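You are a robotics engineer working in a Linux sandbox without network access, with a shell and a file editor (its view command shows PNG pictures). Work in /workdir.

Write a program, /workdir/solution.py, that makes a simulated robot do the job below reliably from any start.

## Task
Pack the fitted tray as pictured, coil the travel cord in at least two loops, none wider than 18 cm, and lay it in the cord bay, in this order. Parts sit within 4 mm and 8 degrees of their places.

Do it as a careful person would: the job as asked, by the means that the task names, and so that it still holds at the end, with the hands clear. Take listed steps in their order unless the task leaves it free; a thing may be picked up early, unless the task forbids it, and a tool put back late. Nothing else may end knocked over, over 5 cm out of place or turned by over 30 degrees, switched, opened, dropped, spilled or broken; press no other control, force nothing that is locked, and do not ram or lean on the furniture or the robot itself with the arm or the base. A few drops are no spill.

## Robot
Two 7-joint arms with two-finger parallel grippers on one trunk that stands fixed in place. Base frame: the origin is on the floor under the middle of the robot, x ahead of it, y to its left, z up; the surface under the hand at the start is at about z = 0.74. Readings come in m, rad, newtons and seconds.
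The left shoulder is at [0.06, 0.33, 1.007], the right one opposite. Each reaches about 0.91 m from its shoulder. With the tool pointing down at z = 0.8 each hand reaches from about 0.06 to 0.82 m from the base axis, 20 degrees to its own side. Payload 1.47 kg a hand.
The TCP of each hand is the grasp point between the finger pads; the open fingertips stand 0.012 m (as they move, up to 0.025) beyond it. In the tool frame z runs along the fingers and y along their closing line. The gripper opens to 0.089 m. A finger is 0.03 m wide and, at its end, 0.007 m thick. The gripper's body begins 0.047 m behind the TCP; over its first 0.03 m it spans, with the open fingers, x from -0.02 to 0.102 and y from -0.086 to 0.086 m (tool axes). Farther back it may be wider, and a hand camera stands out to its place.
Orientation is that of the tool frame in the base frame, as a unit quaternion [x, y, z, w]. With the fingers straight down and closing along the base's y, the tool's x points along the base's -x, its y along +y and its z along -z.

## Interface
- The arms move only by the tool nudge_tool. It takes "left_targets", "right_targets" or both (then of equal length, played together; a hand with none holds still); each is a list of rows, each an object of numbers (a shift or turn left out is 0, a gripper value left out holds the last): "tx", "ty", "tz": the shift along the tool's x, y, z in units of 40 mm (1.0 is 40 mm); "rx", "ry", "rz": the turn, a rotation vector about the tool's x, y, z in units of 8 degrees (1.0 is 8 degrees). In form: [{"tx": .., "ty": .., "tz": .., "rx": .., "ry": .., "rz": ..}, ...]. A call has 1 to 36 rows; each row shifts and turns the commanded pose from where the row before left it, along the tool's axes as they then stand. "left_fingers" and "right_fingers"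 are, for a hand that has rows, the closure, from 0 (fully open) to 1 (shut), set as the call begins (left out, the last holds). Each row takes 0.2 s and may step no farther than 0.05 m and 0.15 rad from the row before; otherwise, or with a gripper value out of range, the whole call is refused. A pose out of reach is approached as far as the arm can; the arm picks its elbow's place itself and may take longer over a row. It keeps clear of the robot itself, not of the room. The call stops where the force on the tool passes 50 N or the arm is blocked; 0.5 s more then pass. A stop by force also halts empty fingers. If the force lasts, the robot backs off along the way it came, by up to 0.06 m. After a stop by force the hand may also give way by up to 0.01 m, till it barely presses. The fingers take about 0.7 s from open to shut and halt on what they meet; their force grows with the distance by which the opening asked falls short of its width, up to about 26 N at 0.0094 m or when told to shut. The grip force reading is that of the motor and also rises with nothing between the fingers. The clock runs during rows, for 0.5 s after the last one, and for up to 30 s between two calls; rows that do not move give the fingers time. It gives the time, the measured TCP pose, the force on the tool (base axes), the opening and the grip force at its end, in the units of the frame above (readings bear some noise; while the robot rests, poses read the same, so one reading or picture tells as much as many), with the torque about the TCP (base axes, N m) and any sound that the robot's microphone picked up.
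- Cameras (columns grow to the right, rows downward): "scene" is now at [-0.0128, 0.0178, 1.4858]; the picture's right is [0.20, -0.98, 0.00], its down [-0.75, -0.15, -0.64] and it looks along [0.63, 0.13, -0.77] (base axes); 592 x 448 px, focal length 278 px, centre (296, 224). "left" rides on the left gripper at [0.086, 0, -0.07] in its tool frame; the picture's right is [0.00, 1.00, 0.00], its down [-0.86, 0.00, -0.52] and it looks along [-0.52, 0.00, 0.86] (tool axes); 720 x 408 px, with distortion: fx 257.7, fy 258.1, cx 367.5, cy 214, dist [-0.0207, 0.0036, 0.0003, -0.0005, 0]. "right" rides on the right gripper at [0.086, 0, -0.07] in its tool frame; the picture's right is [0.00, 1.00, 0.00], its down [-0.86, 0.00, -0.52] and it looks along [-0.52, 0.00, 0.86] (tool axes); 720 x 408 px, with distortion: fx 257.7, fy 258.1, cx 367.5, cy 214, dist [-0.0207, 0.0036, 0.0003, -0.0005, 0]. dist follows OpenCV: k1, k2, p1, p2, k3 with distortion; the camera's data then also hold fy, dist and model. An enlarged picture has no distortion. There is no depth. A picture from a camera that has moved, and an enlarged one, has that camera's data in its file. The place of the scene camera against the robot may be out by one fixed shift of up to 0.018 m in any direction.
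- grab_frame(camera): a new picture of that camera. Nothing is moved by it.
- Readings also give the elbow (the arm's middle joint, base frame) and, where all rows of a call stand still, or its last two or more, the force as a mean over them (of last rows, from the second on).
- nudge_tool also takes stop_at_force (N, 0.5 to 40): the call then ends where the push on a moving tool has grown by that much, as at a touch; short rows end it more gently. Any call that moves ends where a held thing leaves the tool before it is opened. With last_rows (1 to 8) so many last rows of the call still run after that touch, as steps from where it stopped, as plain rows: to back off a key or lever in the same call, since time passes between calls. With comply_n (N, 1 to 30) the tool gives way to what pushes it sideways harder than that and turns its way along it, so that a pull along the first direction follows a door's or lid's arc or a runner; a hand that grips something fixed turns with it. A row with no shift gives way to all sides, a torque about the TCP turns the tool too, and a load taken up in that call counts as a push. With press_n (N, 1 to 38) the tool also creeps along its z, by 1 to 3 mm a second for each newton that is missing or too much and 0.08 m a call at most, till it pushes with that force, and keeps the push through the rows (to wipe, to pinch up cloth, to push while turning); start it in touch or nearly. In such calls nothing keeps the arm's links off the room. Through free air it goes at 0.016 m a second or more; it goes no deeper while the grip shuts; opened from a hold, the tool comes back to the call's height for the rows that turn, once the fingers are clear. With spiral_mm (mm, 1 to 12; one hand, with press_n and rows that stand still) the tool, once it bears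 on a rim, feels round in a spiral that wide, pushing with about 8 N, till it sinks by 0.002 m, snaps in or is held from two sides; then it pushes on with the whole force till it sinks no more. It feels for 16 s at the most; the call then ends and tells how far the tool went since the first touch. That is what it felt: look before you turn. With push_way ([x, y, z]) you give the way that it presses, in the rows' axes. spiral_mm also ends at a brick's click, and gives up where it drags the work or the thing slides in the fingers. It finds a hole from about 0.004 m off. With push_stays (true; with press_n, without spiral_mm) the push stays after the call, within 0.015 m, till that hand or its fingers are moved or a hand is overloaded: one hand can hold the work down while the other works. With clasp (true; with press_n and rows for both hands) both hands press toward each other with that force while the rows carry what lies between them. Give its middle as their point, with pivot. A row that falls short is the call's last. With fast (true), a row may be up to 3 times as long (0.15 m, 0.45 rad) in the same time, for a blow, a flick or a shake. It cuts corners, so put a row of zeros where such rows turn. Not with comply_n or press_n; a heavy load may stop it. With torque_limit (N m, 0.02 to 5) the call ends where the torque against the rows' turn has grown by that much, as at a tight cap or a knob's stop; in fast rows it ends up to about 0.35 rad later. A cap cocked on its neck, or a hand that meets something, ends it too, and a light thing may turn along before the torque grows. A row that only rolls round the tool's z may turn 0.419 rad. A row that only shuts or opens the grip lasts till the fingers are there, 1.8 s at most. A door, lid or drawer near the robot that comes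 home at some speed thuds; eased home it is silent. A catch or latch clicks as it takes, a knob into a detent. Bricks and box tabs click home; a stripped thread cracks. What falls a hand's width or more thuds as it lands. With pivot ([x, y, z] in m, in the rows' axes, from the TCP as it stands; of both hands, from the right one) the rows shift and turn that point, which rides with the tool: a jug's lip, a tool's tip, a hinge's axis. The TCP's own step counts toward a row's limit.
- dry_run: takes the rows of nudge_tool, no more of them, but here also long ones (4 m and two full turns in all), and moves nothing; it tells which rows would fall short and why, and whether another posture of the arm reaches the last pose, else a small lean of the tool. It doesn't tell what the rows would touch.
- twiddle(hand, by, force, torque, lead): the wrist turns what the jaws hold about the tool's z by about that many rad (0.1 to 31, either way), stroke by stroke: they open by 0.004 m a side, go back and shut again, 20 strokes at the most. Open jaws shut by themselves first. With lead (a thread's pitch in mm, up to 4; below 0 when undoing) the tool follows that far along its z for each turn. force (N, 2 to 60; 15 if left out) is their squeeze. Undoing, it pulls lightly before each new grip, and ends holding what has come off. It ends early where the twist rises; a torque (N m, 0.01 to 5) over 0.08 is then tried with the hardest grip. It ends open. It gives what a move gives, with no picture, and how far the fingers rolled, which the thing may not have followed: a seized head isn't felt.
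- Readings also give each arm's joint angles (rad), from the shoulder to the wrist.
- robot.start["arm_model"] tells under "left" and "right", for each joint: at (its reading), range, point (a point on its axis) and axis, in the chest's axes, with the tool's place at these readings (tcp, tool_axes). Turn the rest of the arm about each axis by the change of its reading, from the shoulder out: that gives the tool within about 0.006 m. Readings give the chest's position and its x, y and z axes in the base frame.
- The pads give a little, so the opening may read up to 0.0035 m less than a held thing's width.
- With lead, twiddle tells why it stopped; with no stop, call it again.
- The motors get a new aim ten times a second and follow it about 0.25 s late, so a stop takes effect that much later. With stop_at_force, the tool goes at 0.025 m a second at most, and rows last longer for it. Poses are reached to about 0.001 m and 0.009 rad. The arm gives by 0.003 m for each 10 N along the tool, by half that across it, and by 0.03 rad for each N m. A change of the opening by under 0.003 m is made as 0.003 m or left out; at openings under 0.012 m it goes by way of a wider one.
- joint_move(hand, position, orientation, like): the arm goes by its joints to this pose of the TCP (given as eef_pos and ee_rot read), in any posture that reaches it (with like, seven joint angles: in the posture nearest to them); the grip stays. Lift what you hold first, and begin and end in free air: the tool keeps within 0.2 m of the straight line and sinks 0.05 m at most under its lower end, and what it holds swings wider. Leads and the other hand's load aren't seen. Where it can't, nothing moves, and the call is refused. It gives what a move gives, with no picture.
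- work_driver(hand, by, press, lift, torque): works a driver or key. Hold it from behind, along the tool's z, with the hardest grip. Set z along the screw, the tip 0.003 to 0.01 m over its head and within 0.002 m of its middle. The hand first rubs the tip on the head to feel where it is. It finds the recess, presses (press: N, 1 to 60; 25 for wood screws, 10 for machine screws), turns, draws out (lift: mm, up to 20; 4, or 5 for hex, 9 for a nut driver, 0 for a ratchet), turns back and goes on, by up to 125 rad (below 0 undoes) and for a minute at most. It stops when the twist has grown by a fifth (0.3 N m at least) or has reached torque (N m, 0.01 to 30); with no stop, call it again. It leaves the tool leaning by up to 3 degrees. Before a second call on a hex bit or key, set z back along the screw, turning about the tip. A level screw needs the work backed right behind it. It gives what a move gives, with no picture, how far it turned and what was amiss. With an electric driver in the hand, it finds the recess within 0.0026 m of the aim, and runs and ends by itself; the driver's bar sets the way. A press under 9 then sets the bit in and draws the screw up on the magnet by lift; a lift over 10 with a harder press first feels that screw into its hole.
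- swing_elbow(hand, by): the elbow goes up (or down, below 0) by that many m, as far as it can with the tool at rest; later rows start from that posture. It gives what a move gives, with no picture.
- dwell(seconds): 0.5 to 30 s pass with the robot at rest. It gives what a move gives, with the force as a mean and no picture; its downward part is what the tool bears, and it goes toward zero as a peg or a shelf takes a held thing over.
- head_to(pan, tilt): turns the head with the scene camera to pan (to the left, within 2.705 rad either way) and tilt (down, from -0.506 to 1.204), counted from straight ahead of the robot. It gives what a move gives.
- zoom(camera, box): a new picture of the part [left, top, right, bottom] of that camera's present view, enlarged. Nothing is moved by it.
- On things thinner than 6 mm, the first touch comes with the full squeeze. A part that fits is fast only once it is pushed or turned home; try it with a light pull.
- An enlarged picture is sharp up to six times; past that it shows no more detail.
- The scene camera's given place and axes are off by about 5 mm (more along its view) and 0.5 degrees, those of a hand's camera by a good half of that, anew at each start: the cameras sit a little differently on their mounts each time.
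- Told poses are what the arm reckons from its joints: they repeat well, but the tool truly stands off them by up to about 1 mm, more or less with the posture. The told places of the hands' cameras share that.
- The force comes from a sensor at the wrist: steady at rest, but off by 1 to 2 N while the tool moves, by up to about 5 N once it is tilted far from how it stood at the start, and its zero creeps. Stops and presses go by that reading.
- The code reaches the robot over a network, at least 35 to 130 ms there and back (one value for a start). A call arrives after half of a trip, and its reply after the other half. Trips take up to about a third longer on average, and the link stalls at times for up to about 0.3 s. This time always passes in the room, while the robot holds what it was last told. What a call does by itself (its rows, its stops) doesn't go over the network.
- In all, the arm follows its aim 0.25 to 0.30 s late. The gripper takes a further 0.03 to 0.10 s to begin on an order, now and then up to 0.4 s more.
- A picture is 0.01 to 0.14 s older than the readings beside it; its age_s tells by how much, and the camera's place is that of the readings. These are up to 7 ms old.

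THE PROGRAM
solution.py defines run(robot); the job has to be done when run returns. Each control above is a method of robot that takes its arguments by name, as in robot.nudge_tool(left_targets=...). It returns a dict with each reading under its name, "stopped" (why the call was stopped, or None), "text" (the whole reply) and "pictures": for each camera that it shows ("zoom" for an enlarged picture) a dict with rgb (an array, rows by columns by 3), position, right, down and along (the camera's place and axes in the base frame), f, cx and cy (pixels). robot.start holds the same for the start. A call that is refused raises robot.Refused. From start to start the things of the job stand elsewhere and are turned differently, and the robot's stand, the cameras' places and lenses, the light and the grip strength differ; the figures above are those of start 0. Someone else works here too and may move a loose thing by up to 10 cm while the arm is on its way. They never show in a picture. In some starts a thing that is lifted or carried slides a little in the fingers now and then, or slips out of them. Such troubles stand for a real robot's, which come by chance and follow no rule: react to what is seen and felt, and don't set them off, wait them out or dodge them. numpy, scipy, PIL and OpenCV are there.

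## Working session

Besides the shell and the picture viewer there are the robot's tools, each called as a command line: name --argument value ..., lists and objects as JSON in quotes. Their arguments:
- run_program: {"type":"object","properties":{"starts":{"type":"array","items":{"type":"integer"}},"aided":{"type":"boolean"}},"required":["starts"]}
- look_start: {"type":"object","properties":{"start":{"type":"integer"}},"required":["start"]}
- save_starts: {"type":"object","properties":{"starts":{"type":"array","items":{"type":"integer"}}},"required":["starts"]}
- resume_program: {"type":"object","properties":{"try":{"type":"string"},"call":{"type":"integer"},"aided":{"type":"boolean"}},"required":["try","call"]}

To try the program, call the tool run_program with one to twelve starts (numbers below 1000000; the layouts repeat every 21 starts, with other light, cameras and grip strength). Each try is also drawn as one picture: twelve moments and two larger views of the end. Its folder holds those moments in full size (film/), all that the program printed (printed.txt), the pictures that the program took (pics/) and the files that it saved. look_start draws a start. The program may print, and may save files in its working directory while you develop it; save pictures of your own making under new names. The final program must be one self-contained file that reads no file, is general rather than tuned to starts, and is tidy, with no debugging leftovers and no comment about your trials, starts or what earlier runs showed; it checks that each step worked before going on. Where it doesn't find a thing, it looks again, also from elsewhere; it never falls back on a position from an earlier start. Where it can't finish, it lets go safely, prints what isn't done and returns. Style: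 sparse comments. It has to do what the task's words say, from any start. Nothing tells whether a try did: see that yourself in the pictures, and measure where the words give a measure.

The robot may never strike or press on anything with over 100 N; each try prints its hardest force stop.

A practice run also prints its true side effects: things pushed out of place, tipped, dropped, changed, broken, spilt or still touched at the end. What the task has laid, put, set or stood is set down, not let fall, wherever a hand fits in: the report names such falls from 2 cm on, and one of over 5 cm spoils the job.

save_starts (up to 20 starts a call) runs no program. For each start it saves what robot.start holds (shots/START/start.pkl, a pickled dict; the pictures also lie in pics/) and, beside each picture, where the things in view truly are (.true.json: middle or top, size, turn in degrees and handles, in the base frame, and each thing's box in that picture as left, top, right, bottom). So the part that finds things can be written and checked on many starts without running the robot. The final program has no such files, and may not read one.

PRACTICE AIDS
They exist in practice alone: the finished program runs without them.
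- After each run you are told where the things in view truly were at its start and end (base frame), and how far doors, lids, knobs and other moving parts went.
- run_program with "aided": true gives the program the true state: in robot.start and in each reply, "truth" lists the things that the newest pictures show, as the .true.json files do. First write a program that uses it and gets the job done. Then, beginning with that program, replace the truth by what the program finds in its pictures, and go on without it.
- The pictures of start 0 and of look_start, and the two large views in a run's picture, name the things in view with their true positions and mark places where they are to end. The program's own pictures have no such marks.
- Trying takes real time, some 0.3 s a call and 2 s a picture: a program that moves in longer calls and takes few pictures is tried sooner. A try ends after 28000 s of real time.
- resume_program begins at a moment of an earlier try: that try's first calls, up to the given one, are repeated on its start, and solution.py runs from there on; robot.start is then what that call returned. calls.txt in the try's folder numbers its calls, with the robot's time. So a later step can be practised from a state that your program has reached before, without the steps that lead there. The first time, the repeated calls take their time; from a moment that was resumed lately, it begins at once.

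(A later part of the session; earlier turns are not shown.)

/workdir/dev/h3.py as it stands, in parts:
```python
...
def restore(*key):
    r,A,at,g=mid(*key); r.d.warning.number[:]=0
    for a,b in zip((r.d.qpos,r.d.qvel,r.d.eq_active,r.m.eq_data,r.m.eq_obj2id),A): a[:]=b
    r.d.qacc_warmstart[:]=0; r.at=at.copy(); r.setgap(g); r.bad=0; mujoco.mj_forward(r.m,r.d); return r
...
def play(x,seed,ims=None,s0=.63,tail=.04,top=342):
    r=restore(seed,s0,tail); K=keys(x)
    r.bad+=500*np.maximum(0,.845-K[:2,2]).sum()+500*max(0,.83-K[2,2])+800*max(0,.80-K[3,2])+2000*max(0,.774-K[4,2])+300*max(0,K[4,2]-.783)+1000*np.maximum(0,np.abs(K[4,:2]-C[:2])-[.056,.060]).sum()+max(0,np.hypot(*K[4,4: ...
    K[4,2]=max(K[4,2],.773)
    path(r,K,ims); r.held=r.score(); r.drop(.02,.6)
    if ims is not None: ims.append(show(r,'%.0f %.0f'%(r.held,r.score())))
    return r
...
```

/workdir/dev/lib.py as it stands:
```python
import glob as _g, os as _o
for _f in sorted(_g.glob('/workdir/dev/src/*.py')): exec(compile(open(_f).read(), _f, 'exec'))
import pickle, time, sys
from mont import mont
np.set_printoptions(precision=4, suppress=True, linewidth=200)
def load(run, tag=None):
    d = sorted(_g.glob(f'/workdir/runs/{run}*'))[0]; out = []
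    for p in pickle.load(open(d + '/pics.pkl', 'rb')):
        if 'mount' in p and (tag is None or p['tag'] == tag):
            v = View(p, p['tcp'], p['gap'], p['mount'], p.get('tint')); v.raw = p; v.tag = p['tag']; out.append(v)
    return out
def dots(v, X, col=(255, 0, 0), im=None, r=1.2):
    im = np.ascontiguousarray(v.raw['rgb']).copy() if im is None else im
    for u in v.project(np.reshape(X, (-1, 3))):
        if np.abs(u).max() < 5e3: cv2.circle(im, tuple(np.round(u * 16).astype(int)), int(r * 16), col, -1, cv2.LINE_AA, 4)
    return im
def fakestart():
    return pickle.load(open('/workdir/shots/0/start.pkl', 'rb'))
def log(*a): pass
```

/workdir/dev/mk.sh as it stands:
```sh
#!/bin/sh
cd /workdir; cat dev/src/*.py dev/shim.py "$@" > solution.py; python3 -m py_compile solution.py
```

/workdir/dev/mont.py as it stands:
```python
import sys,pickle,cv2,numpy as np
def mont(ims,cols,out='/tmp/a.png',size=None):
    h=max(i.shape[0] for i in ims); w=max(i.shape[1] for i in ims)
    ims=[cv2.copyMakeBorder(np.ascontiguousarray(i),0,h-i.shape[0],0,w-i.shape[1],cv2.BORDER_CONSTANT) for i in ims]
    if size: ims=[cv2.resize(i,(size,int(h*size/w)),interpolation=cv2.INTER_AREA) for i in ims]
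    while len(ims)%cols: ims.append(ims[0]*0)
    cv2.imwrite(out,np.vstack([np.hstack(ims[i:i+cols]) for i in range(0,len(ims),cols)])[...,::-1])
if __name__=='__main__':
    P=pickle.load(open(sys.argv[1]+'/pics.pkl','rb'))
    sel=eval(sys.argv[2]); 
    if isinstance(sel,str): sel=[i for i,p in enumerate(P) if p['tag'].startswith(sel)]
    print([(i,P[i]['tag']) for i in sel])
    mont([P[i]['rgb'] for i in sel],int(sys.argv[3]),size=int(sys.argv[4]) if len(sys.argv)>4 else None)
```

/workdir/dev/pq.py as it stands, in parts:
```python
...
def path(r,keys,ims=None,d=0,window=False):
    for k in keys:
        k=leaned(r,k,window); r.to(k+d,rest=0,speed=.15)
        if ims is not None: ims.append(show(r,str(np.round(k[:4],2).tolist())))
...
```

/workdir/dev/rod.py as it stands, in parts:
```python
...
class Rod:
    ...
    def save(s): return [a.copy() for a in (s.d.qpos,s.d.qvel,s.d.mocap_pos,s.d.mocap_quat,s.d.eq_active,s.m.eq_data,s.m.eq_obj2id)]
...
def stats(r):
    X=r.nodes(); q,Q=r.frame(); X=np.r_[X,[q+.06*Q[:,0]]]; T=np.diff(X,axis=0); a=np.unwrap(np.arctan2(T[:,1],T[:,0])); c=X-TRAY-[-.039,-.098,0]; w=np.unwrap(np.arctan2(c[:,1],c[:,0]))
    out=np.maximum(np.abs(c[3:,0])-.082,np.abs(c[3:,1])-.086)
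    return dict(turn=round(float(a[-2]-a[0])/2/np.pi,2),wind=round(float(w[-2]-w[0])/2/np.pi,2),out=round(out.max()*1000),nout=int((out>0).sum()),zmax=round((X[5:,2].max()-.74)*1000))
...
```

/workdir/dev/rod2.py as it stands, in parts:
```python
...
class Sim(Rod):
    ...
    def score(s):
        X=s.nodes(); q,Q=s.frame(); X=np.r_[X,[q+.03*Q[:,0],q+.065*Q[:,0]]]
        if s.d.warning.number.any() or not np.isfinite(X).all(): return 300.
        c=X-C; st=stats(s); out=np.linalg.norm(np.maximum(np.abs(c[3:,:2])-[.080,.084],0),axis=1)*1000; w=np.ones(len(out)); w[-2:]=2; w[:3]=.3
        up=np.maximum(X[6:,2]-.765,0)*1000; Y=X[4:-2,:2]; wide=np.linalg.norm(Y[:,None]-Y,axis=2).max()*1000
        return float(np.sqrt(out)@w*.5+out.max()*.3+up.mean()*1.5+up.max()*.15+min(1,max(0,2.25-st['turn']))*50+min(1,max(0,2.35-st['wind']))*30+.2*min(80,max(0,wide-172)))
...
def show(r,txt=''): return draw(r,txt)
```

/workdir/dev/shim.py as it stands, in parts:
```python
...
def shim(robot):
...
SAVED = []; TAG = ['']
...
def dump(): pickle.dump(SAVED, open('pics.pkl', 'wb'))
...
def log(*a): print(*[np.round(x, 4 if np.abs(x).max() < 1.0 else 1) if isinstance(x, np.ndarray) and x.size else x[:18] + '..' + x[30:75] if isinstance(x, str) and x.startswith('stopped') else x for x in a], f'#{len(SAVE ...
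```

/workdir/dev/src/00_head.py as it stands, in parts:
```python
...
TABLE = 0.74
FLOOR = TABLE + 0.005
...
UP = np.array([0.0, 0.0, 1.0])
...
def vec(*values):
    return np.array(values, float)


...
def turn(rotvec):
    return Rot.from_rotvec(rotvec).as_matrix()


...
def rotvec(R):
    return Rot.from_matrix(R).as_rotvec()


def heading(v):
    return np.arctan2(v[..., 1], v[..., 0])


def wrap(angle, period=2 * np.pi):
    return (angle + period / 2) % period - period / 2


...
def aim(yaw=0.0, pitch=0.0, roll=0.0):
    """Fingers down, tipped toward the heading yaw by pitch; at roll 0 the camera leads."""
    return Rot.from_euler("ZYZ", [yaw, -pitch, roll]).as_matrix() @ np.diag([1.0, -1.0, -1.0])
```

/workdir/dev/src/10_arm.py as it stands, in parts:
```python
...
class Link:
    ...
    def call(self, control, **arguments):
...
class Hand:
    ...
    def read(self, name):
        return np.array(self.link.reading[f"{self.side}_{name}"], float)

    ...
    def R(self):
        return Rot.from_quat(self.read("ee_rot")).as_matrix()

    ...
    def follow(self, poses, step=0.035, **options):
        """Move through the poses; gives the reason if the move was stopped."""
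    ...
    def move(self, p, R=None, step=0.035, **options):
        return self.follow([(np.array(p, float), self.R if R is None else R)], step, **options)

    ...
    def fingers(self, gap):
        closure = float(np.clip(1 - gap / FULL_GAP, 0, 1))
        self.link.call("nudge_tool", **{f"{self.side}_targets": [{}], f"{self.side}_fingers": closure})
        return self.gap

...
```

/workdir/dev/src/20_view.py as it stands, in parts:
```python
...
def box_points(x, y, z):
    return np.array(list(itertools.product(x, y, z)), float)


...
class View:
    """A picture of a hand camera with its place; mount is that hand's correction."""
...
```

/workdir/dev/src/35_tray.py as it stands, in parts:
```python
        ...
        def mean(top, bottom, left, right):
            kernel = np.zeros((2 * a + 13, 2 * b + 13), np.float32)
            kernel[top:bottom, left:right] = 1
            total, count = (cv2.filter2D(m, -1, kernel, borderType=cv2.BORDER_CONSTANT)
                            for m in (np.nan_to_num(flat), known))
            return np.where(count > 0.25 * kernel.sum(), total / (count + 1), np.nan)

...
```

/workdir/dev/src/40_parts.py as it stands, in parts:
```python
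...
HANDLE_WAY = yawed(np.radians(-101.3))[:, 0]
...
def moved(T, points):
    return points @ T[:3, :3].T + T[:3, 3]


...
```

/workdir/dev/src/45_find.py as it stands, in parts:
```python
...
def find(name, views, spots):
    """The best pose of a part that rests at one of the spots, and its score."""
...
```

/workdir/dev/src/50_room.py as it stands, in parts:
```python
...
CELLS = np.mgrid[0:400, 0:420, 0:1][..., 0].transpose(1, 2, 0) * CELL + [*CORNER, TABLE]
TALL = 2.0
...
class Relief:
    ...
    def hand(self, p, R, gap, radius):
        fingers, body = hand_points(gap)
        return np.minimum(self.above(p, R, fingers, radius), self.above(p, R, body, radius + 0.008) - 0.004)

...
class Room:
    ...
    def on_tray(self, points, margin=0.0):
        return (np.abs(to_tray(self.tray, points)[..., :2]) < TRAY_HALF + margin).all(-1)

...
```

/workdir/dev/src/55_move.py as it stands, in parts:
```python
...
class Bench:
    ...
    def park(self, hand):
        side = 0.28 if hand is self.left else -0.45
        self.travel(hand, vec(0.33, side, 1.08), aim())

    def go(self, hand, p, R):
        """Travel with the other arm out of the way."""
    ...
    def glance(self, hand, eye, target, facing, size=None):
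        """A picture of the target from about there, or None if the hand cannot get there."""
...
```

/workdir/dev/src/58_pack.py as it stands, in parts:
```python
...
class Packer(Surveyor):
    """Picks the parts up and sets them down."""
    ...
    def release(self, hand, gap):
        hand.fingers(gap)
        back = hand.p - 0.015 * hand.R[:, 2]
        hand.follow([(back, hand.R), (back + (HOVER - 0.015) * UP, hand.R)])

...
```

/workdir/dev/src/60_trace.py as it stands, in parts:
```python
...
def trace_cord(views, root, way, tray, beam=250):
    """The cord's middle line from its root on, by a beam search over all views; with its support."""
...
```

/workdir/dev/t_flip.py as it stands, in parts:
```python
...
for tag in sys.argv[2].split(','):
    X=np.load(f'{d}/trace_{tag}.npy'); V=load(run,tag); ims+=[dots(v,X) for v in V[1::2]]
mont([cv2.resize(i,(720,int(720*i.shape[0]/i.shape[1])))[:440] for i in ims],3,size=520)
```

View /tmp/a.png

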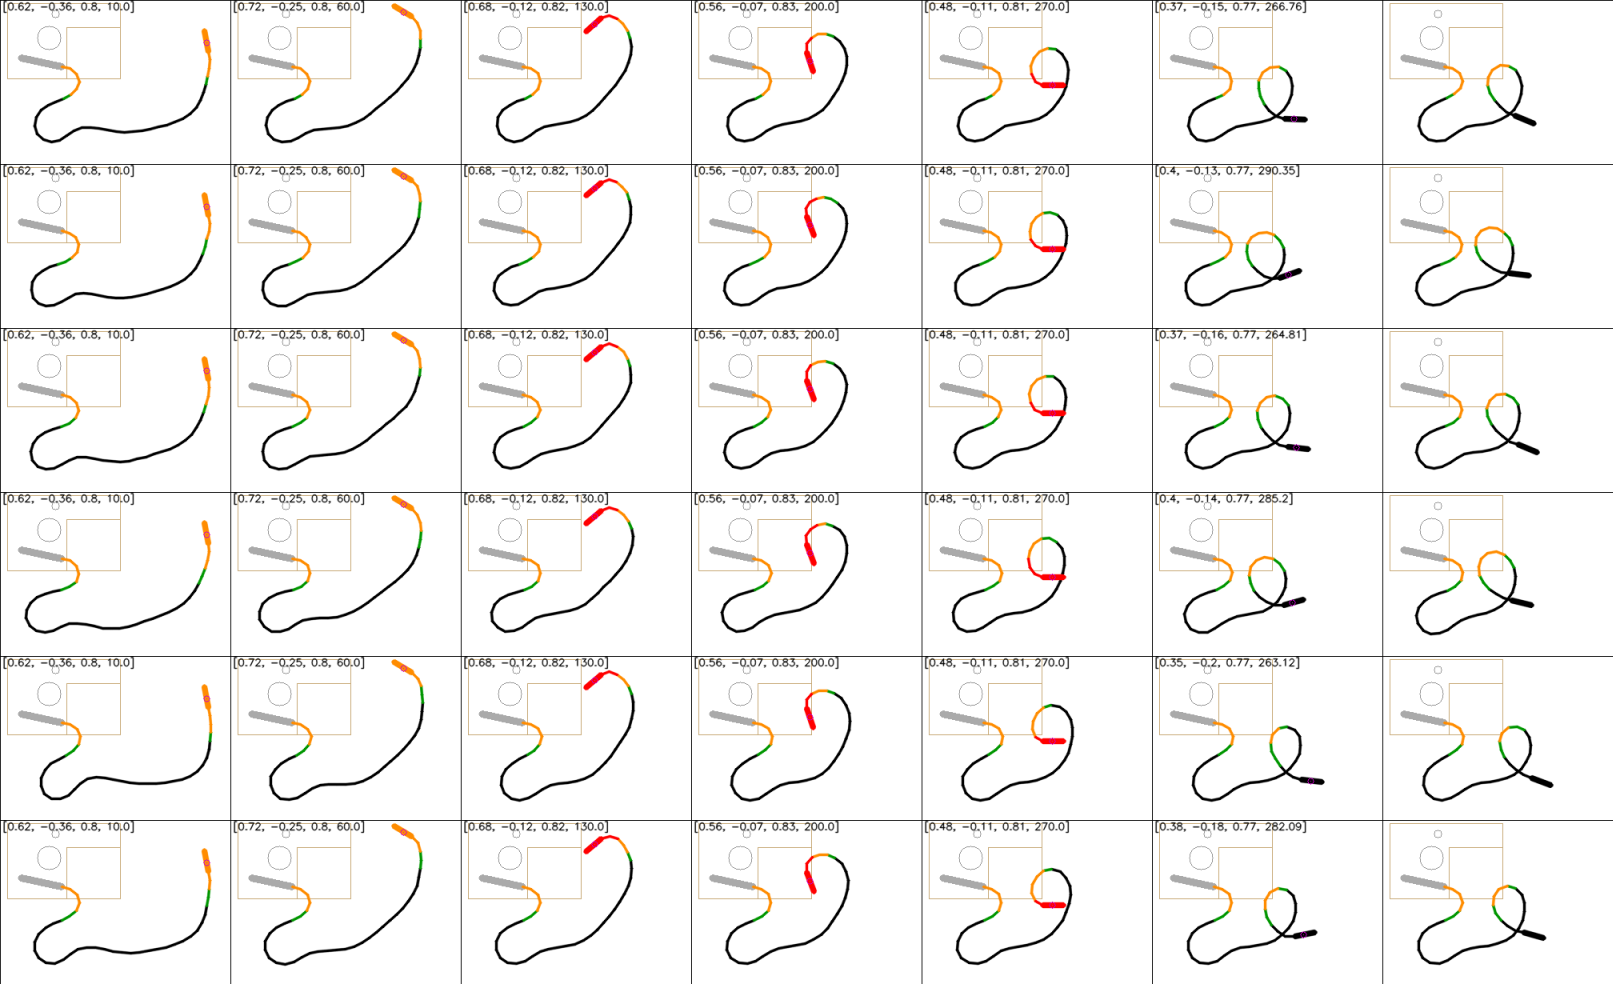

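```bash
cd /workdir && python3 - <<'E'
import pickle,numpy as np
np.set_printoptions(precision=5,suppress=True,linewidth=200)
t,parts=pickle.load(open('runs/018_start1/room.pkl','rb')); P=pickle.load(open('runs/018_start1/pics.pkl','rb'))
E=[p for p in P if p['tag']=='END']
with open('dev/ctx018.py','w') as f:
    f.write('def restore(robot):\n    shim(robot); b = Packer(robot); r = b.room\n')
    f.write(f'    r.tray = np.array({np.round(t,5).tolist()}); r.parts = {{k: np.array(v) for k, v in { {k:np.round(v,5).tolist() for k,v in parts.items()} }.items()}}\n')
    for h,p in (('right',E[0]),('left',E[3])): f.write(f'    b.{h}.mount, b.{h}.tint = np.array({np.round(p["mount"],5).tolist()}), np.array({np.round(p["tint"],4).tolist()})\n')
    f.write('    r.walls = (CELLS[..., 1] > r.tray[1] + .445) | (CELLS[..., 0] > r.tray[0] + .42); r.seen[(CELLS[..., 0] > r.tray[0] + .15) & (np.abs(CELLS[..., 1] - r.tray[1] - .03) < .19)] = TALL; r.seen[(CELLS[..., 0] > .47) & (CELLS[..., 1] < -.40)] = .80\n    return b\n')
print(t,[p['mount'] for p in E[::3]])
E
cat > dev/x_cord.py <<'E'
TA = vec(.625, .11, 0)
def tool(h, lx=0, ly=0): return turn(np.radians([ly, -lx, 0])) @ aim(np.radians(h))
def key(*k): return np.r_[k, np.zeros(6 - len(k))]
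def stroke(hand, keys, flip=0, step=.025):
    keys = [key(*k) for k in keys]; poses = []
    for a, b in zip(keys, keys[1:]):
        n = max(1, int(np.ceil(max(np.linalg.norm(b[:3] - a[:3]) / step, abs(b[3] - a[3]) / 7.0))))
        poses += [(k[:3], tool(k[3] - flip, *k[4:])) for k in np.linspace(a, b, n + 1)[1:]]
    s = hand.follow(poses); e = keys[-1]
    log('stroke', s, e[:4], (hand.p - e[:3]) * 1000, np.degrees(np.linalg.norm(rotvec(hand.R.T @ tool(e[3] - flip, *e[4:])))).round(1), hand.read('joint angles').round(2), hand.gap, hand.read('wrist_force'))
    return e
EYES = ((.42, -.25, .42, -.25), (.62, -.05, .52, -.02), (.35, -.05, .42, 0), (.45, .1, .45, .13))
def trace(b, tag, eyes=EYES, z=1.12):
    TAG[0] = tag; hand = b.right; hand.fingers(0)
    V = [b.glance(hand, vec(*e[:2], z), vec(*e[2:], .74), 90) for e in eyes]; V = [v for v in V if v]
    X, s = trace_cord(V, moved(b.room.parts['dryer'], vec(.054, 0, 0) + .136 * HANDLE_WAY), HANDLE_WAY, b.room.tray * [1, 1, 0]); log(tag, 'support', s.mean().round(2), s.min().round(2), 'end', X[-1]); np.save(f'trace_{tag}.npy', X)
    return X, V
def plug(b, X, V):
    spots = X[-1] * [1, 1, 0] + box_points(np.arange(-.06, .06, .004), np.arange(-.06, .06, .004), [TABLE]); spots[b.room.on_tray(spots), 2] = FLOOR
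    T, s = find('plug', V, spots); log('plug', T[:3, 3], np.degrees(heading(T[:3, 0])).round(), round(s, 2)); return T
def near(a, ref): return ref + np.degrees(wrap(np.radians(a - ref)))
def take(b, hand, k, flip, gap):
    k = key(*k); b.go(hand, k[:3] + .06 * UP, tool(k[3] - flip, *k[4:])); hand.fingers(gap); SAVED.append(dict(b.link.call('zoom', camera=hand.side, box=[180, 120, 540, 324])['pictures']['zoom'], tag='pre'))
    s = hand.move(k[:3], stop_at_force=8); hand.fingers(0); log('took', s, hand.gap, hand.read('gripper_force'), hand.read('joint angles')); return k
def snap(b, tag, box=(130, 150, 430, 377)): SAVED.append(dict(b.link.call('zoom', camera='scene', box=list(box))['pictures']['zoom'], tag=tag))
def crossing(X):
    s = np.arange(len(X)) * .01; D = np.linalg.norm(X[:, None, :2] - X[:, :2], axis=2); D[(s[:, None] > s - .25) | (s < .8) | (s[:, None] < .35)] = 9; i, j = np.unravel_index(D.argmin(), D.shape)
    a = np.degrees(np.unwrap(heading(np.gradient(X, axis=0)))); c = dict(d=D[i, j], s0=s[i], s1=s[j], p=(X[i] + X[j]) / 2, a0=a[i], a1=a[j] - 360); log('crossing', *[f'{k} {np.round(v, 3)}' for k, v in c.items()]); return c
E
cat > dev/e_p1.py <<'E'
def run(robot):
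    b = restore(robot); R = b.right
    try:
        X, V = trace(b, 'a'); T = plug(b, X, V); h = np.degrees(heading(T[:3, 0]))
        k = take(b, R, (*(T[:3, 3] - .006 * T[:3, 0])[:2], .766, h), 0, .045)
        k = stroke(R, [k, k + key(0, 0, .04), (.40, -.55, 1.0, -80), (.45, -.50, .90, -60), (.62, -.34, .80, 10), (.68, -.29, .79, 40), (.68, -.29, .7665, 40)]); b.release(R, .045)
        X, V = trace(b, 'b', ((.6, -.3, .58, -.28),) + EYES[1:]); T = plug(b, X, V); h = np.degrees(heading(T[:3, 0]))
        k = take(b, R, (*(T[:3, 3] - .006 * T[:3, 0])[:2], .766, h), 180, .045)
        k = stroke(R, [k, k + key(0, 0, .03), (.72, -.25, .80, 60), (.68, -.12, .82, 130), (.56, -.07, .83, 200), (.48, -.11, .81, 270), (.375, -.155, .785, 266), (.37, -.16, .7665, 266)], 180); snap(b, 'held'); b.release(R, .045)
        X, V = trace(b, 'c'); crossing(X); T = plug(b, X, V); b.park(R); snap(b, 'end')
    except Trouble as t: print('gave up', t)
    finally: dump()
E
sh dev/mk.sh dev/ctx018.py dev/x_cord.py dev/e_p1.py; tail -2 /tmp/h3.log
```

```text
[0.62408 0.10982 0.00091] [array([-0.00193, -0.00137, -0.0049 ,  0.00061, -0.00319,  0.00509]), array([ 0.00059,  0.00166,  0.00231, -0.0023 ,  0.00385,  0.00005]), array([-0.00193, -0.00137, -0.0049 ,  0.00061, -0.00319,  0.00509])]
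9 35.94 57.07 s 0.86 [0.62, 0.008, 0.908, 117.251, 0.532, 0.141, 0.901, 180.984, 0.586, 0.121, 0.912, 279.495, 0.481, 0.075, 0.833, 315.3, 0.554, -0.04, 0.778, 330.13, -8.702, 0.737, 10.335, 2.637, 0.196, -3.727]
10 16.77 46.68 s 0.85 [0.62, 0.044, 0.915, 110.067, 0.54, 0.134, 0.909, 177.819, 0.588, 0.105, 0.92, 277.936, 0.481, 0.084, 0.836, 324.671, 0.554, -0.044, 0.779, 328.247, -13.218, 3.544, 9.495, 5.59, -2.549, -3.713]
```

resume_program --try "runs/018_start1" --call 307 --aided true

```text
start 1: the program ran to its end; ended at 613 s after 49 calls; force stops 0; side effects: none; picture: runs/019_start1/film.png
truly, at the start (base frame, m): blue travel dryer middle [0.731, 0.453, 0.761], turned -92.0 degrees; diffuser bowl middle [0.622, -0.186, 0.768], turned -131.0 degrees; styling nozzle middle [0.857, -0.168, 0.767], turned 81.0 degrees; plug adapter middle [0.474, -0.304, 0.76], turned -165.0 degrees; heat spray middle [0.68, -0.355, 0.775], turned -170.0 degrees; round brush middle [0.755, -0.218, 0.755], turned -90.0 degrees; heat spray cap middle [0.633, -0.273, 0.752], turned 91.0 degrees; travel cord middle [0.511, 0.257, 0.743]; cord bay top [0.586, 0.012, 0.745], turned -90.0 degrees; motor carrier middle [0.6, -0.43, 0.752], turned -90.0 degrees; lint filter middle [0.5, -0.44, 0.749], turned -90.0 degrees; fitted tray middle [0.625, 0.11, 0.762], turned -90.0 degrees; mica sleeve middle [0.7, -0.44, 0.771], turned -90.0 degrees; travel dryer plug middle [0.464, -0.223, 0.748], turned -180.0 degrees; fan rotor middle [0.6, -0.53, 0.753], turned -90.0 degrees; filter cap middle [0.5, -0.53, 0.752], turned -90.0 degrees
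truly, at the end (base frame, m): blue travel dryer middle [0.595, 0.197, 0.781], turned -89.0 degrees; diffuser bowl middle [0.635, 0.159, 0.773], turned -116.0 degrees; styling nozzle middle [0.716, 0.26, 0.772], turned 90.0 degrees; plug adapter middle [0.715, 0.194, 0.765], turned -90.0 degrees; heat spray middle [0.715, 0.138, 0.78], turned -112.0 degrees; round brush middle [0.712, 0.013, 0.761], turned -90.0 degrees; heat spray cap middle [0.715, 0.138, 0.807], turned 120.0 degrees; travel cord middle [0.428, 0.025, 0.755]; cord bay top [0.586, 0.012, 0.745], turned -90.0 degrees; lint filter middle [0.5, -0.44, 0.749], turned -90.0 degrees; filter cap middle [0.5, -0.53, 0.752], turned -90.0 degrees; motor carrier middle [0.6, -0.43, 0.752], turned -90.0 degrees; fan rotor middle [0.6, -0.53, 0.753], turned -90.0 degrees; travel dryer plug middle [0.366, -0.01, 0.753], turned 98.0 degrees
```

```bash
cd /workdir && cat runs/019_start1/log.txt; cat > dev/cv.py <<'E'
from lib import *
# cv.py RUN items: index of a saved picture, or tag (all its pictures, with the trace), or tag:i
run=sys.argv[1]; d=sorted(__import__('glob').glob(f'/workdir/runs/{run}*'))[0]; P=pickle.load(open(d+'/pics.pkl','rb')); ims=[]
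for it in sys.argv[2:]:
    tag,*sel=it.split(':'); Q=[p for p in P if p['tag']==tag]; Q=[Q[int(i)] for i in sel] or Q
    for p in Q:
        im=np.ascontiguousarray(p['rgb'])
        if 'mount' in p and __import__('os').path.exists(f'{d}/trace_{tag}.npy'):
            v=View(p,p['tcp'],p['gap'],p['mount']); v.raw=p; im=dots(v,np.load(f'{d}/trace_{tag}.npy'),r=1.0)
        im=cv2.resize(im,(600,int(600*im.shape[0]/im.shape[1])),interpolation=cv2.INTER_AREA); o=np.zeros((380,600,3),np.uint8); k=max(0,(len(im)-380)//2); im=im[k:k+380]; o[:len(im)]=im; cv2.putText(o,tag,(5,15),0,.55,(255,255,0),1); ims.append(o)
c=min(3,len(ims))
while len(ims)%c: ims.append(ims[0]*0)
cv2.imwrite('/tmp/a.png',np.vstack([np.hstack(ims[i:i+c]) for i in range(0,len(ims),c)])[...,::-1])
E
python3 dev/cv.py 019 a:2 b:0 held c:2:3 end
```

```text
a support 0.69 0.52 end [ 0.4732 -0.2217  0.7425] #4
plug [ 0.5048 -0.2402  0.749 ] -29.0 0.57 #4
took None 0.0261 27.9 [ 0.2  0.3  0.   2.3 -0.   0.5  0.7] #5
stroke None [ 0.7 -0.3  0.8 40. ] [-0.3 -0.3 -0.3] 0.2 [-0.   0.8  0.1  1.6 -0.1  0.8 -0.6] 0.0261 [0.2 0.8 2.4] #5
b support 0.65 0.52 end [ 0.6538 -0.2973  0.7418] #9
plug [ 0.692  -0.2875  0.749 ] 13.0 0.62 #9
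took None 0.0261 27.5 [ 0.1  0.8 -0.   1.5  0.   0.9  3. ] #10
stroke None [  0.4  -0.2   0.8 266. ] [-0.5  0.2  0.9] 0.2 [-0.8  0.2  1.2  2.7 -0.4  0.4 -0.7] 0.0261 [0.5 0.2 0.1] #10
c support 0.67 0.52 end [ 0.4045 -0.0034  0.7614] #15
crossing d 0.042 s0 0.59 s1 1.1 p [ 0.384 -0.006  0.752] a0 -85.83 a1 -172.529 #15
plug [ 0.3659 -0.0098  0.749 ] -170.0 0.5 #15
```

View /tmp/a.png

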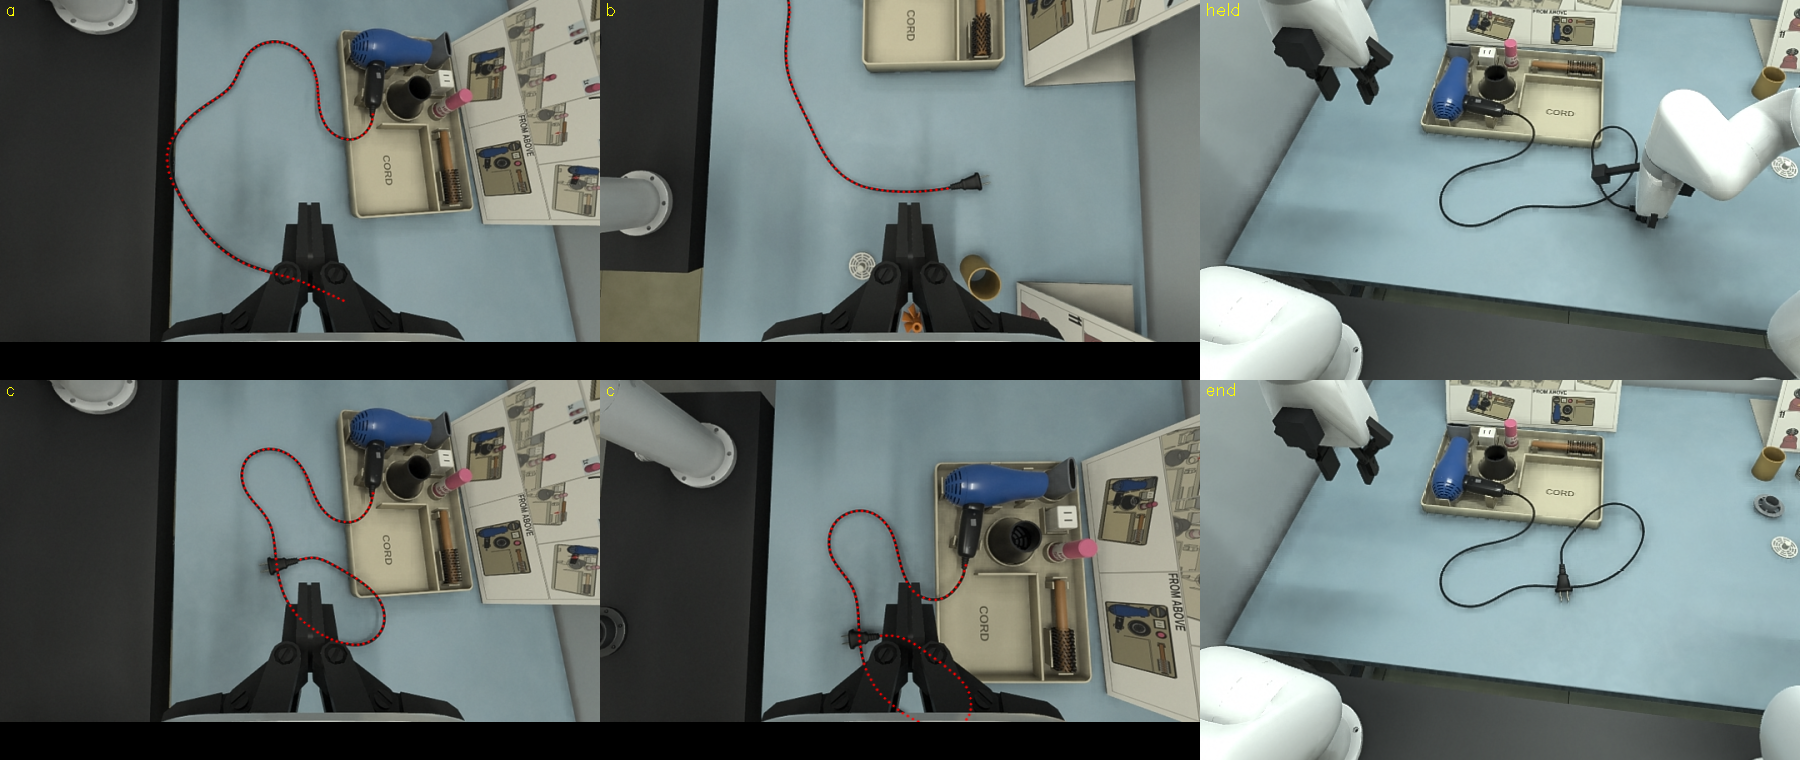

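```bash
cd /workdir && cut -c1-330 dev/cal3.py; sed -n 21,40p dev/cal2.py | cut -c1-300; tail -2 /tmp/h3.log
```

```text
from rod2 import *; from cal2 import drag,res,A,B; import rodcal,sys,pickle
from shape import View,map_coordinates
S=[]
for p in pickle.load(open('runs/013_start0/pics.pkl','rb')):
    if 'mount' not in p:
        v=View(p); g=v.rgb.mean(2).astype(np.float32); bh=cv2.morphologyEx(cv2.GaussianBlur(g,(0,0),.6),cv2.MORPH_BLACKHAT,np.ones((11,11),np.uint8))
        v.dt=cv2.distanceTransform((~((bh>28)&(g<95))).astype(np.uint8),cv2.DIST_L2,3)/v.f*900; S.append(v)
def kw(x): return dict(Lg=np.exp(x[0]),gj=np.exp(x[1]),mu=np.exp(x[2]),mutray=np.exp(x[3]),muc=np.exp(x[4]),mplug=np.exp(x[5]),dr=x[6:9],dz=max(x[9],-.012),drop=np.exp(x[10]),lscale=x[11],mroot=np.exp(x[12]),tau=np.exp(x[13]))
def play(x,ims=None):
    r=Sim(packed=False,**kw(x)); off=np.array([x[14],x[15],0]); seated(r); drag(r,A,2.5); st=r.save(); a=res(r); e=[np.linalg.norm(a-A,axis=1).mean()*1000,np.linalg.norm(a-A,axis=1)[:25].mean()*2000]
    k=np.array([*r.point(.31*r.l*r.N/1.1)[0][:2],.7646,-180,0,0]); r.setgap(.04); r.go(k+[0,0,.05,0,0,0],k); r.jaws(.0053); r.weld(r.between()); k[:3]=.4154,.2621,.7655
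    mid=np.array([.591,.003,.934,14,0,0]); up=k+(mid-k)*[.15,.15,0,.1,0,0]; up[2]+=.08
    for k,v in zip((up,mid,[.64,-.04,.85,120,-16,-15],[.654,.03,.788,55,-16,-15]),S):
        r.to(np.array(k,float),speed=.15,rest=.5); X=res(r)
        if k is not up: e.append(np.nanmean(np.minimum(map_coordinates(v.dt,v.proj(X[:70]+off).T[::-1],order=1,cval=np.nan),50)))
        if ims is not None: ims.append((v,X+off))
    r.drop(.016,1.5); b=res(r); e.append(np.linalg.norm(b-B,axis=1)[:70].mean()*500)
    if ims is not None: print((b[::10,2]*1000-740).round(),(a[:25:4,2]*1000-740).round(),(A[:25:4,2]*1000-740).round())
    r.restore(st); a=np.radians(-26); d=np.array([np.cos(a),np.sin(a),0]); c=np.array([.527,-.256,.748]); p=c-.006*d+[0,0,.018]; r.setgap(.04)
    q,Q=r.frame(); F=Rot.from_euler('ZY',[a,-.09]).as_matrix(); R=aim(a); r.set(p,R); r.at=np.r_[p,-26,0,0]; r.weld([r.N]); r.m.eq_data[0,3:6]=R.T@(c-.0345*F[:,0]-p); r.m.eq_data[0,6:10]=wxyz(R.T@F); r.wait(.2); r.to(r.at+[0,0,.1,0,0,0]); out={}
    for x_,y,z,h,tag in [(0.4, -0.55, 0.85, -90, 'a'), (0.42, -0.3, 0.8, -90, 'b'), (0.45, -0.25, 1.25, -90, 'c'), (0.45, -0.25, 1.25, 90, 'd'), (0.45, -0.45, 1.2, 150, 'e'), (0.55, -0.1, 1.0, 180, 'f'), (0.586, 0.012, 0.88, 200, 'g'), (0.586, 0.012, 0.773, 200, 'h')]:
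        r.to(np.array([x_,y,z,h,0,0]),rest=.6); out[tag]=r.nodes()
    for v in rodcal.V:
        if v.tag in out:
            d=map_coordinates(v.dt,v.proj(out[v.tag]+off).T[::-1],order=1,cval=np.nan); e.append(np.nanmean(np.minimum(d,50))*.5 if np.isfinite(d).sum()>10 else 25)
    return np.array(e)
def cost(x,g=0):
    try: return float(np.nan_to_num(play(x).mean(),nan=99))
    except Exception: return 99.
if __name__=='__main__':
    from cma import cma
    x=np.r_[np.log([.155,1,.45,.45,.45,.025]),0,0,0,0,np.log(.02),1.01,np.log(2),np.log(.03),0,0]
    if os.path.exists('dev/fit3.npy'): x=np.load('dev/fit3.npy')
    print(play(x,[]).round(1),flush=True)
    if len(sys.argv)>1:
        m,b=cma(cost,x,[.08,.25,.25,.3,.3,.4,.2,.2,.1,.01,.5,.006,.4,.4,.003,.003],1000,lam=16,T=float(sys.argv[1])); np.save('dev/fit3.npy',m); print('FINAL',kw(m),play(m,[]).round(1))
        r.to(np.array(k,float),speed=.13,rest=.5); out.append(res(r))
        if ims is not None: ims.append(show(r))
    r.drop(.016,2); out.append(res(r))
    if ims is not None: ims.append(show(r))
    return out
if __name__=='__main__':
    ims=[]
    for kw in ({},dict(mu=.7),dict(mplug=.05),dict(gj=.6),dict(muc=.9,mutray=.9)):
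        o=play(ims,**kw); print(kw,np.linalg.norm(o[0]-A,axis=1).mean().round(4),np.linalg.norm(o[-1]-B,axis=1).mean().round(4),((o[-1][::10,2]-.74)*1000).round())
        im=ims[-1]
        for p in A[::2]: cv2.circle(ims[-5],(int((.38-p[1])*380),int((.84-p[0])*380)),1,(200,0,200),-1)
        for p in B[::2]: cv2.circle(im,(int((.38-p[1])*380),int((.84-p[0])*380)),1,(200,0,200),-1)
    print(((B[::10,2]-.74)*1000).round()); sheet(ims,5)
71 28.78 61.67 s 0.43 [0.617, 0.03, 0.946, 156.429, 0.486, 0.002, 0.903, 144.571, 0.546, 0.045, 0.92, 265.727, 0.477, 0.062, 0.81, 329.693, 0.556, -0.05, 0.775, 332.897, -19.941, -1.187, -7.326, -7.126, -2.879, -1.172]
72 19.59 77.09 s 0.43 [0.62, 0.026, 0.94, 150.486, 0.492, -0.008, 0.907, 143.401, 0.552, 0.042, 0.915, 272.241, 0.481, 0.065, 0.815, 330.181, 0.556, -0.052, 0.775, 332.366, -19.41, -2.28, -6.488, -3.43, -5.618, -1.604]
```

```bash
cd /workdir && awk '{print $1,$2,$3,$5}' /tmp/h3.log | tail -50 | paste - - - - - - - ; cat > dev/h3v.py <<'E'
import sys; A=sys.argv[1:]; sys.argv=sys.argv[:1]
from h3 import *
x=np.load('dev/h3.npy'); ims=[]
for seed in range(8):
    I=[show(restore(seed,.63,.04))]; r=play(x,seed,I); ims+=I; print(seed,round(r.held),round(r.score()),round(r.bad),stats(r))
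out(ims,7,.8)
E
python3 dev/h3v.py
```

```text
23 21.34 59.92 0.65	24 8.67 39.92 0.65	25 26.35 46.11 0.63	26 14.86 43.98 0.61	27 40.25 61.34 0.61	28 14.37 41.63 0.6	29 40.95 87.11 0.59
30 22.04 59.59 0.59	31 11.12 26.64 0.58	32 20.91 48.45 0.56	33 8.12 34.03 0.55	34 24.57 50.06 0.55	35 30.89 43.49 0.52	36 62.59 85.99 0.51
37 19.06 58.11 0.51	38 7.23 22.45 0.52	39 24.12 45.6 0.51	40 4.63 23.99 0.49	41 29.15 45.78 0.49	42 17.46 36.0 0.5	43 45.79 72.23 0.5
44 22.41 56.74 0.49	45 10.22 32.56 0.48	46 6.18 30.53 0.47	47 8.47 29.67 0.45	48 16.22 48.81 0.44	49 11.68 35.34 0.42	50 45.32 72.4 0.4
51 11.59 40.33 0.4	52 2.72 16.78 0.4	53 6.3 27.64 0.42	54 2.3 16.67 0.44	55 18.42 45.83 0.46	56 7.59 34.6 0.47	57 6.65 60.54 0.47
58 14.8 76.91 0.47	59 2.45 19.77 0.46	60 4.07 30.73 0.45	61 4.28 16.44 0.44	62 14.85 55.45 0.43	63 7.19 26.05 0.44	64 14.1 51.96 0.44
65 23.16 65.6 0.45	66 2.95 25.13 0.47	67 18.98 32.91 0.47	68 4.09 25.42 0.46	69 14.64 44.3 0.45	70 9.74 31.2 0.43	71 28.78 61.67 0.43
72 19.59 77.09 0.43						Traceback (most recent call last):
  File "/workdir/dev/h3v.py", line 3, in <module>
    x=np.load('dev/h3.npy'); ims=[]
    fid = stack.enter_context(open(os.fspath(file), "rb"))
                              ~~~~^^^^^^^^^^^^^^^^^^^^^^^
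FileNotFoundError: [Errno 2] No such file or directory: 'dev/h3.npy'
```

View /tmp/a.png

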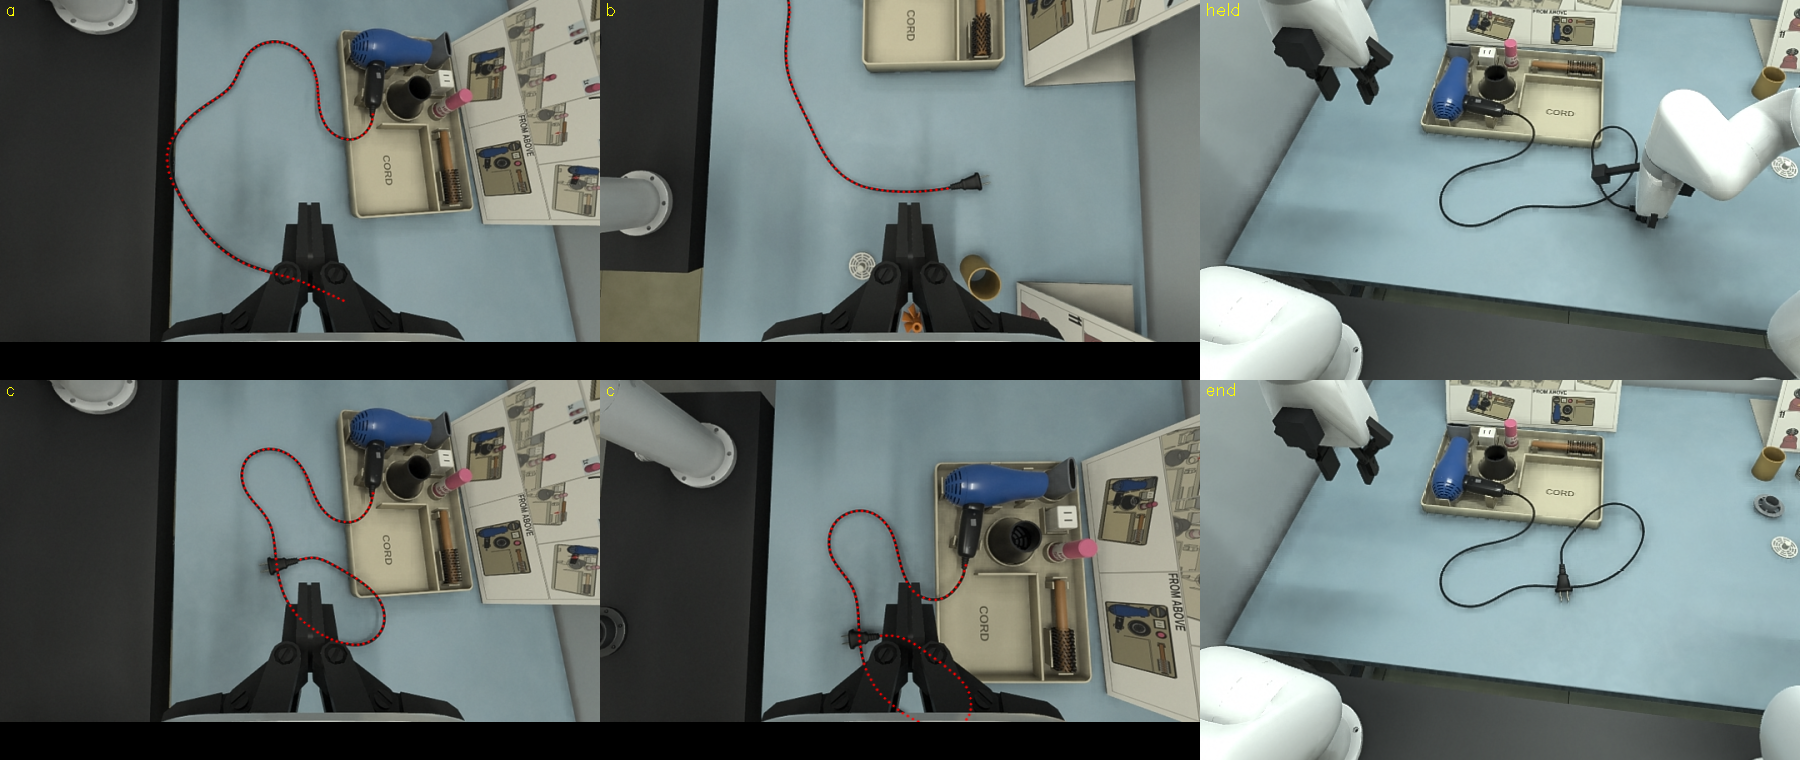

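```bash
cd /workdir && sed -i "s|x=np.load('dev/h3.npy')|x=eval(open('/tmp/h3.log').readlines()[-1].split(' ',5)[5])|; s|range(8)|eval(A[0])|" dev/h3v.py && sed -i "s|print(seed,|print(seed,txt(state(seed,.63,.04)[4])[:40],|" dev/h3v.py && python3 dev/h3v.py "range(0,10)"; tail -1 /tmp/h3.log
```

```text
0 d 0.002 s0 0.64 s1 1.07 tail 0.025 p [ 0 55 207 0 {'turn': 0.23, 'wind': 1.37, 'out': 113, 'nout': 18, 'zmax': 40}
1 d 0.002 s0 0.63 s1 1.075 tail 0.03 p [ 0 2 2 0 {'turn': 2.21, 'wind': 2.43, 'out': -2, 'nout': 0, 'zmax': 19}
2 d 0.002 s0 0.63 s1 1.075 tail 0.025 p [  42 29 0 {'turn': 2.2, 'wind': 2.41, 'out': 17, 'nout': 6, 'zmax': 38}
3 d 0.002 s0 0.645 s1 1.085 tail 0.035 p [ 31 40 0 {'turn': 2.25, 'wind': 2.43, 'out': 26, 'nout': 6, 'zmax': 60}
4 d 0.0 s0 0.645 s1 1.08 tail 0.025 p [ 0. 50 54 0 {'turn': 2.17, 'wind': 2.41, 'out': 38, 'nout': 8, 'zmax': 38}
5 d 0.002 s0 0.645 s1 1.085 tail 0.025 p [ 34 32 0 {'turn': 2.21, 'wind': 2.42, 'out': 22, 'nout': 6, 'zmax': 40}
6 d 0.001 s0 0.64 s1 1.075 tail 0.03 p [ 0 17 19 0 {'turn': 2.22, 'wind': 2.44, 'out': 17, 'nout': 3, 'zmax': 19}
7 d 0.002 s0 0.645 s1 1.07 tail 0.03 p [ 0 3 3 0 {'turn': 2.21, 'wind': 2.43, 'out': -2, 'nout': 0, 'zmax': 20}
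8 d 0.001 s0 0.64 s1 1.09 tail 0.02 p [ 0. 18 12 0 {'turn': 2.22, 'wind': 2.42, 'out': 7, 'nout': 2, 'zmax': 35}
9 d 0.002 s0 0.66 s1 1.07 tail 0.03 p [ 0. 16 12 0 {'turn': 2.21, 'wind': 2.42, 'out': 8, 'nout': 2, 'zmax': 29}
75 2.33 15.15 s 0.4 [0.604, 0.029, 0.938, 151.755, 0.479, -0.002, 0.91, 141.654, 0.56, 0.049, 0.921, 280.299, 0.483, 0.056, 0.821, 333.909, 0.555, -0.045, 0.776, 334.19, -15.436, -3.71, -3.875, -0.278, -2.588, -1.327]
```

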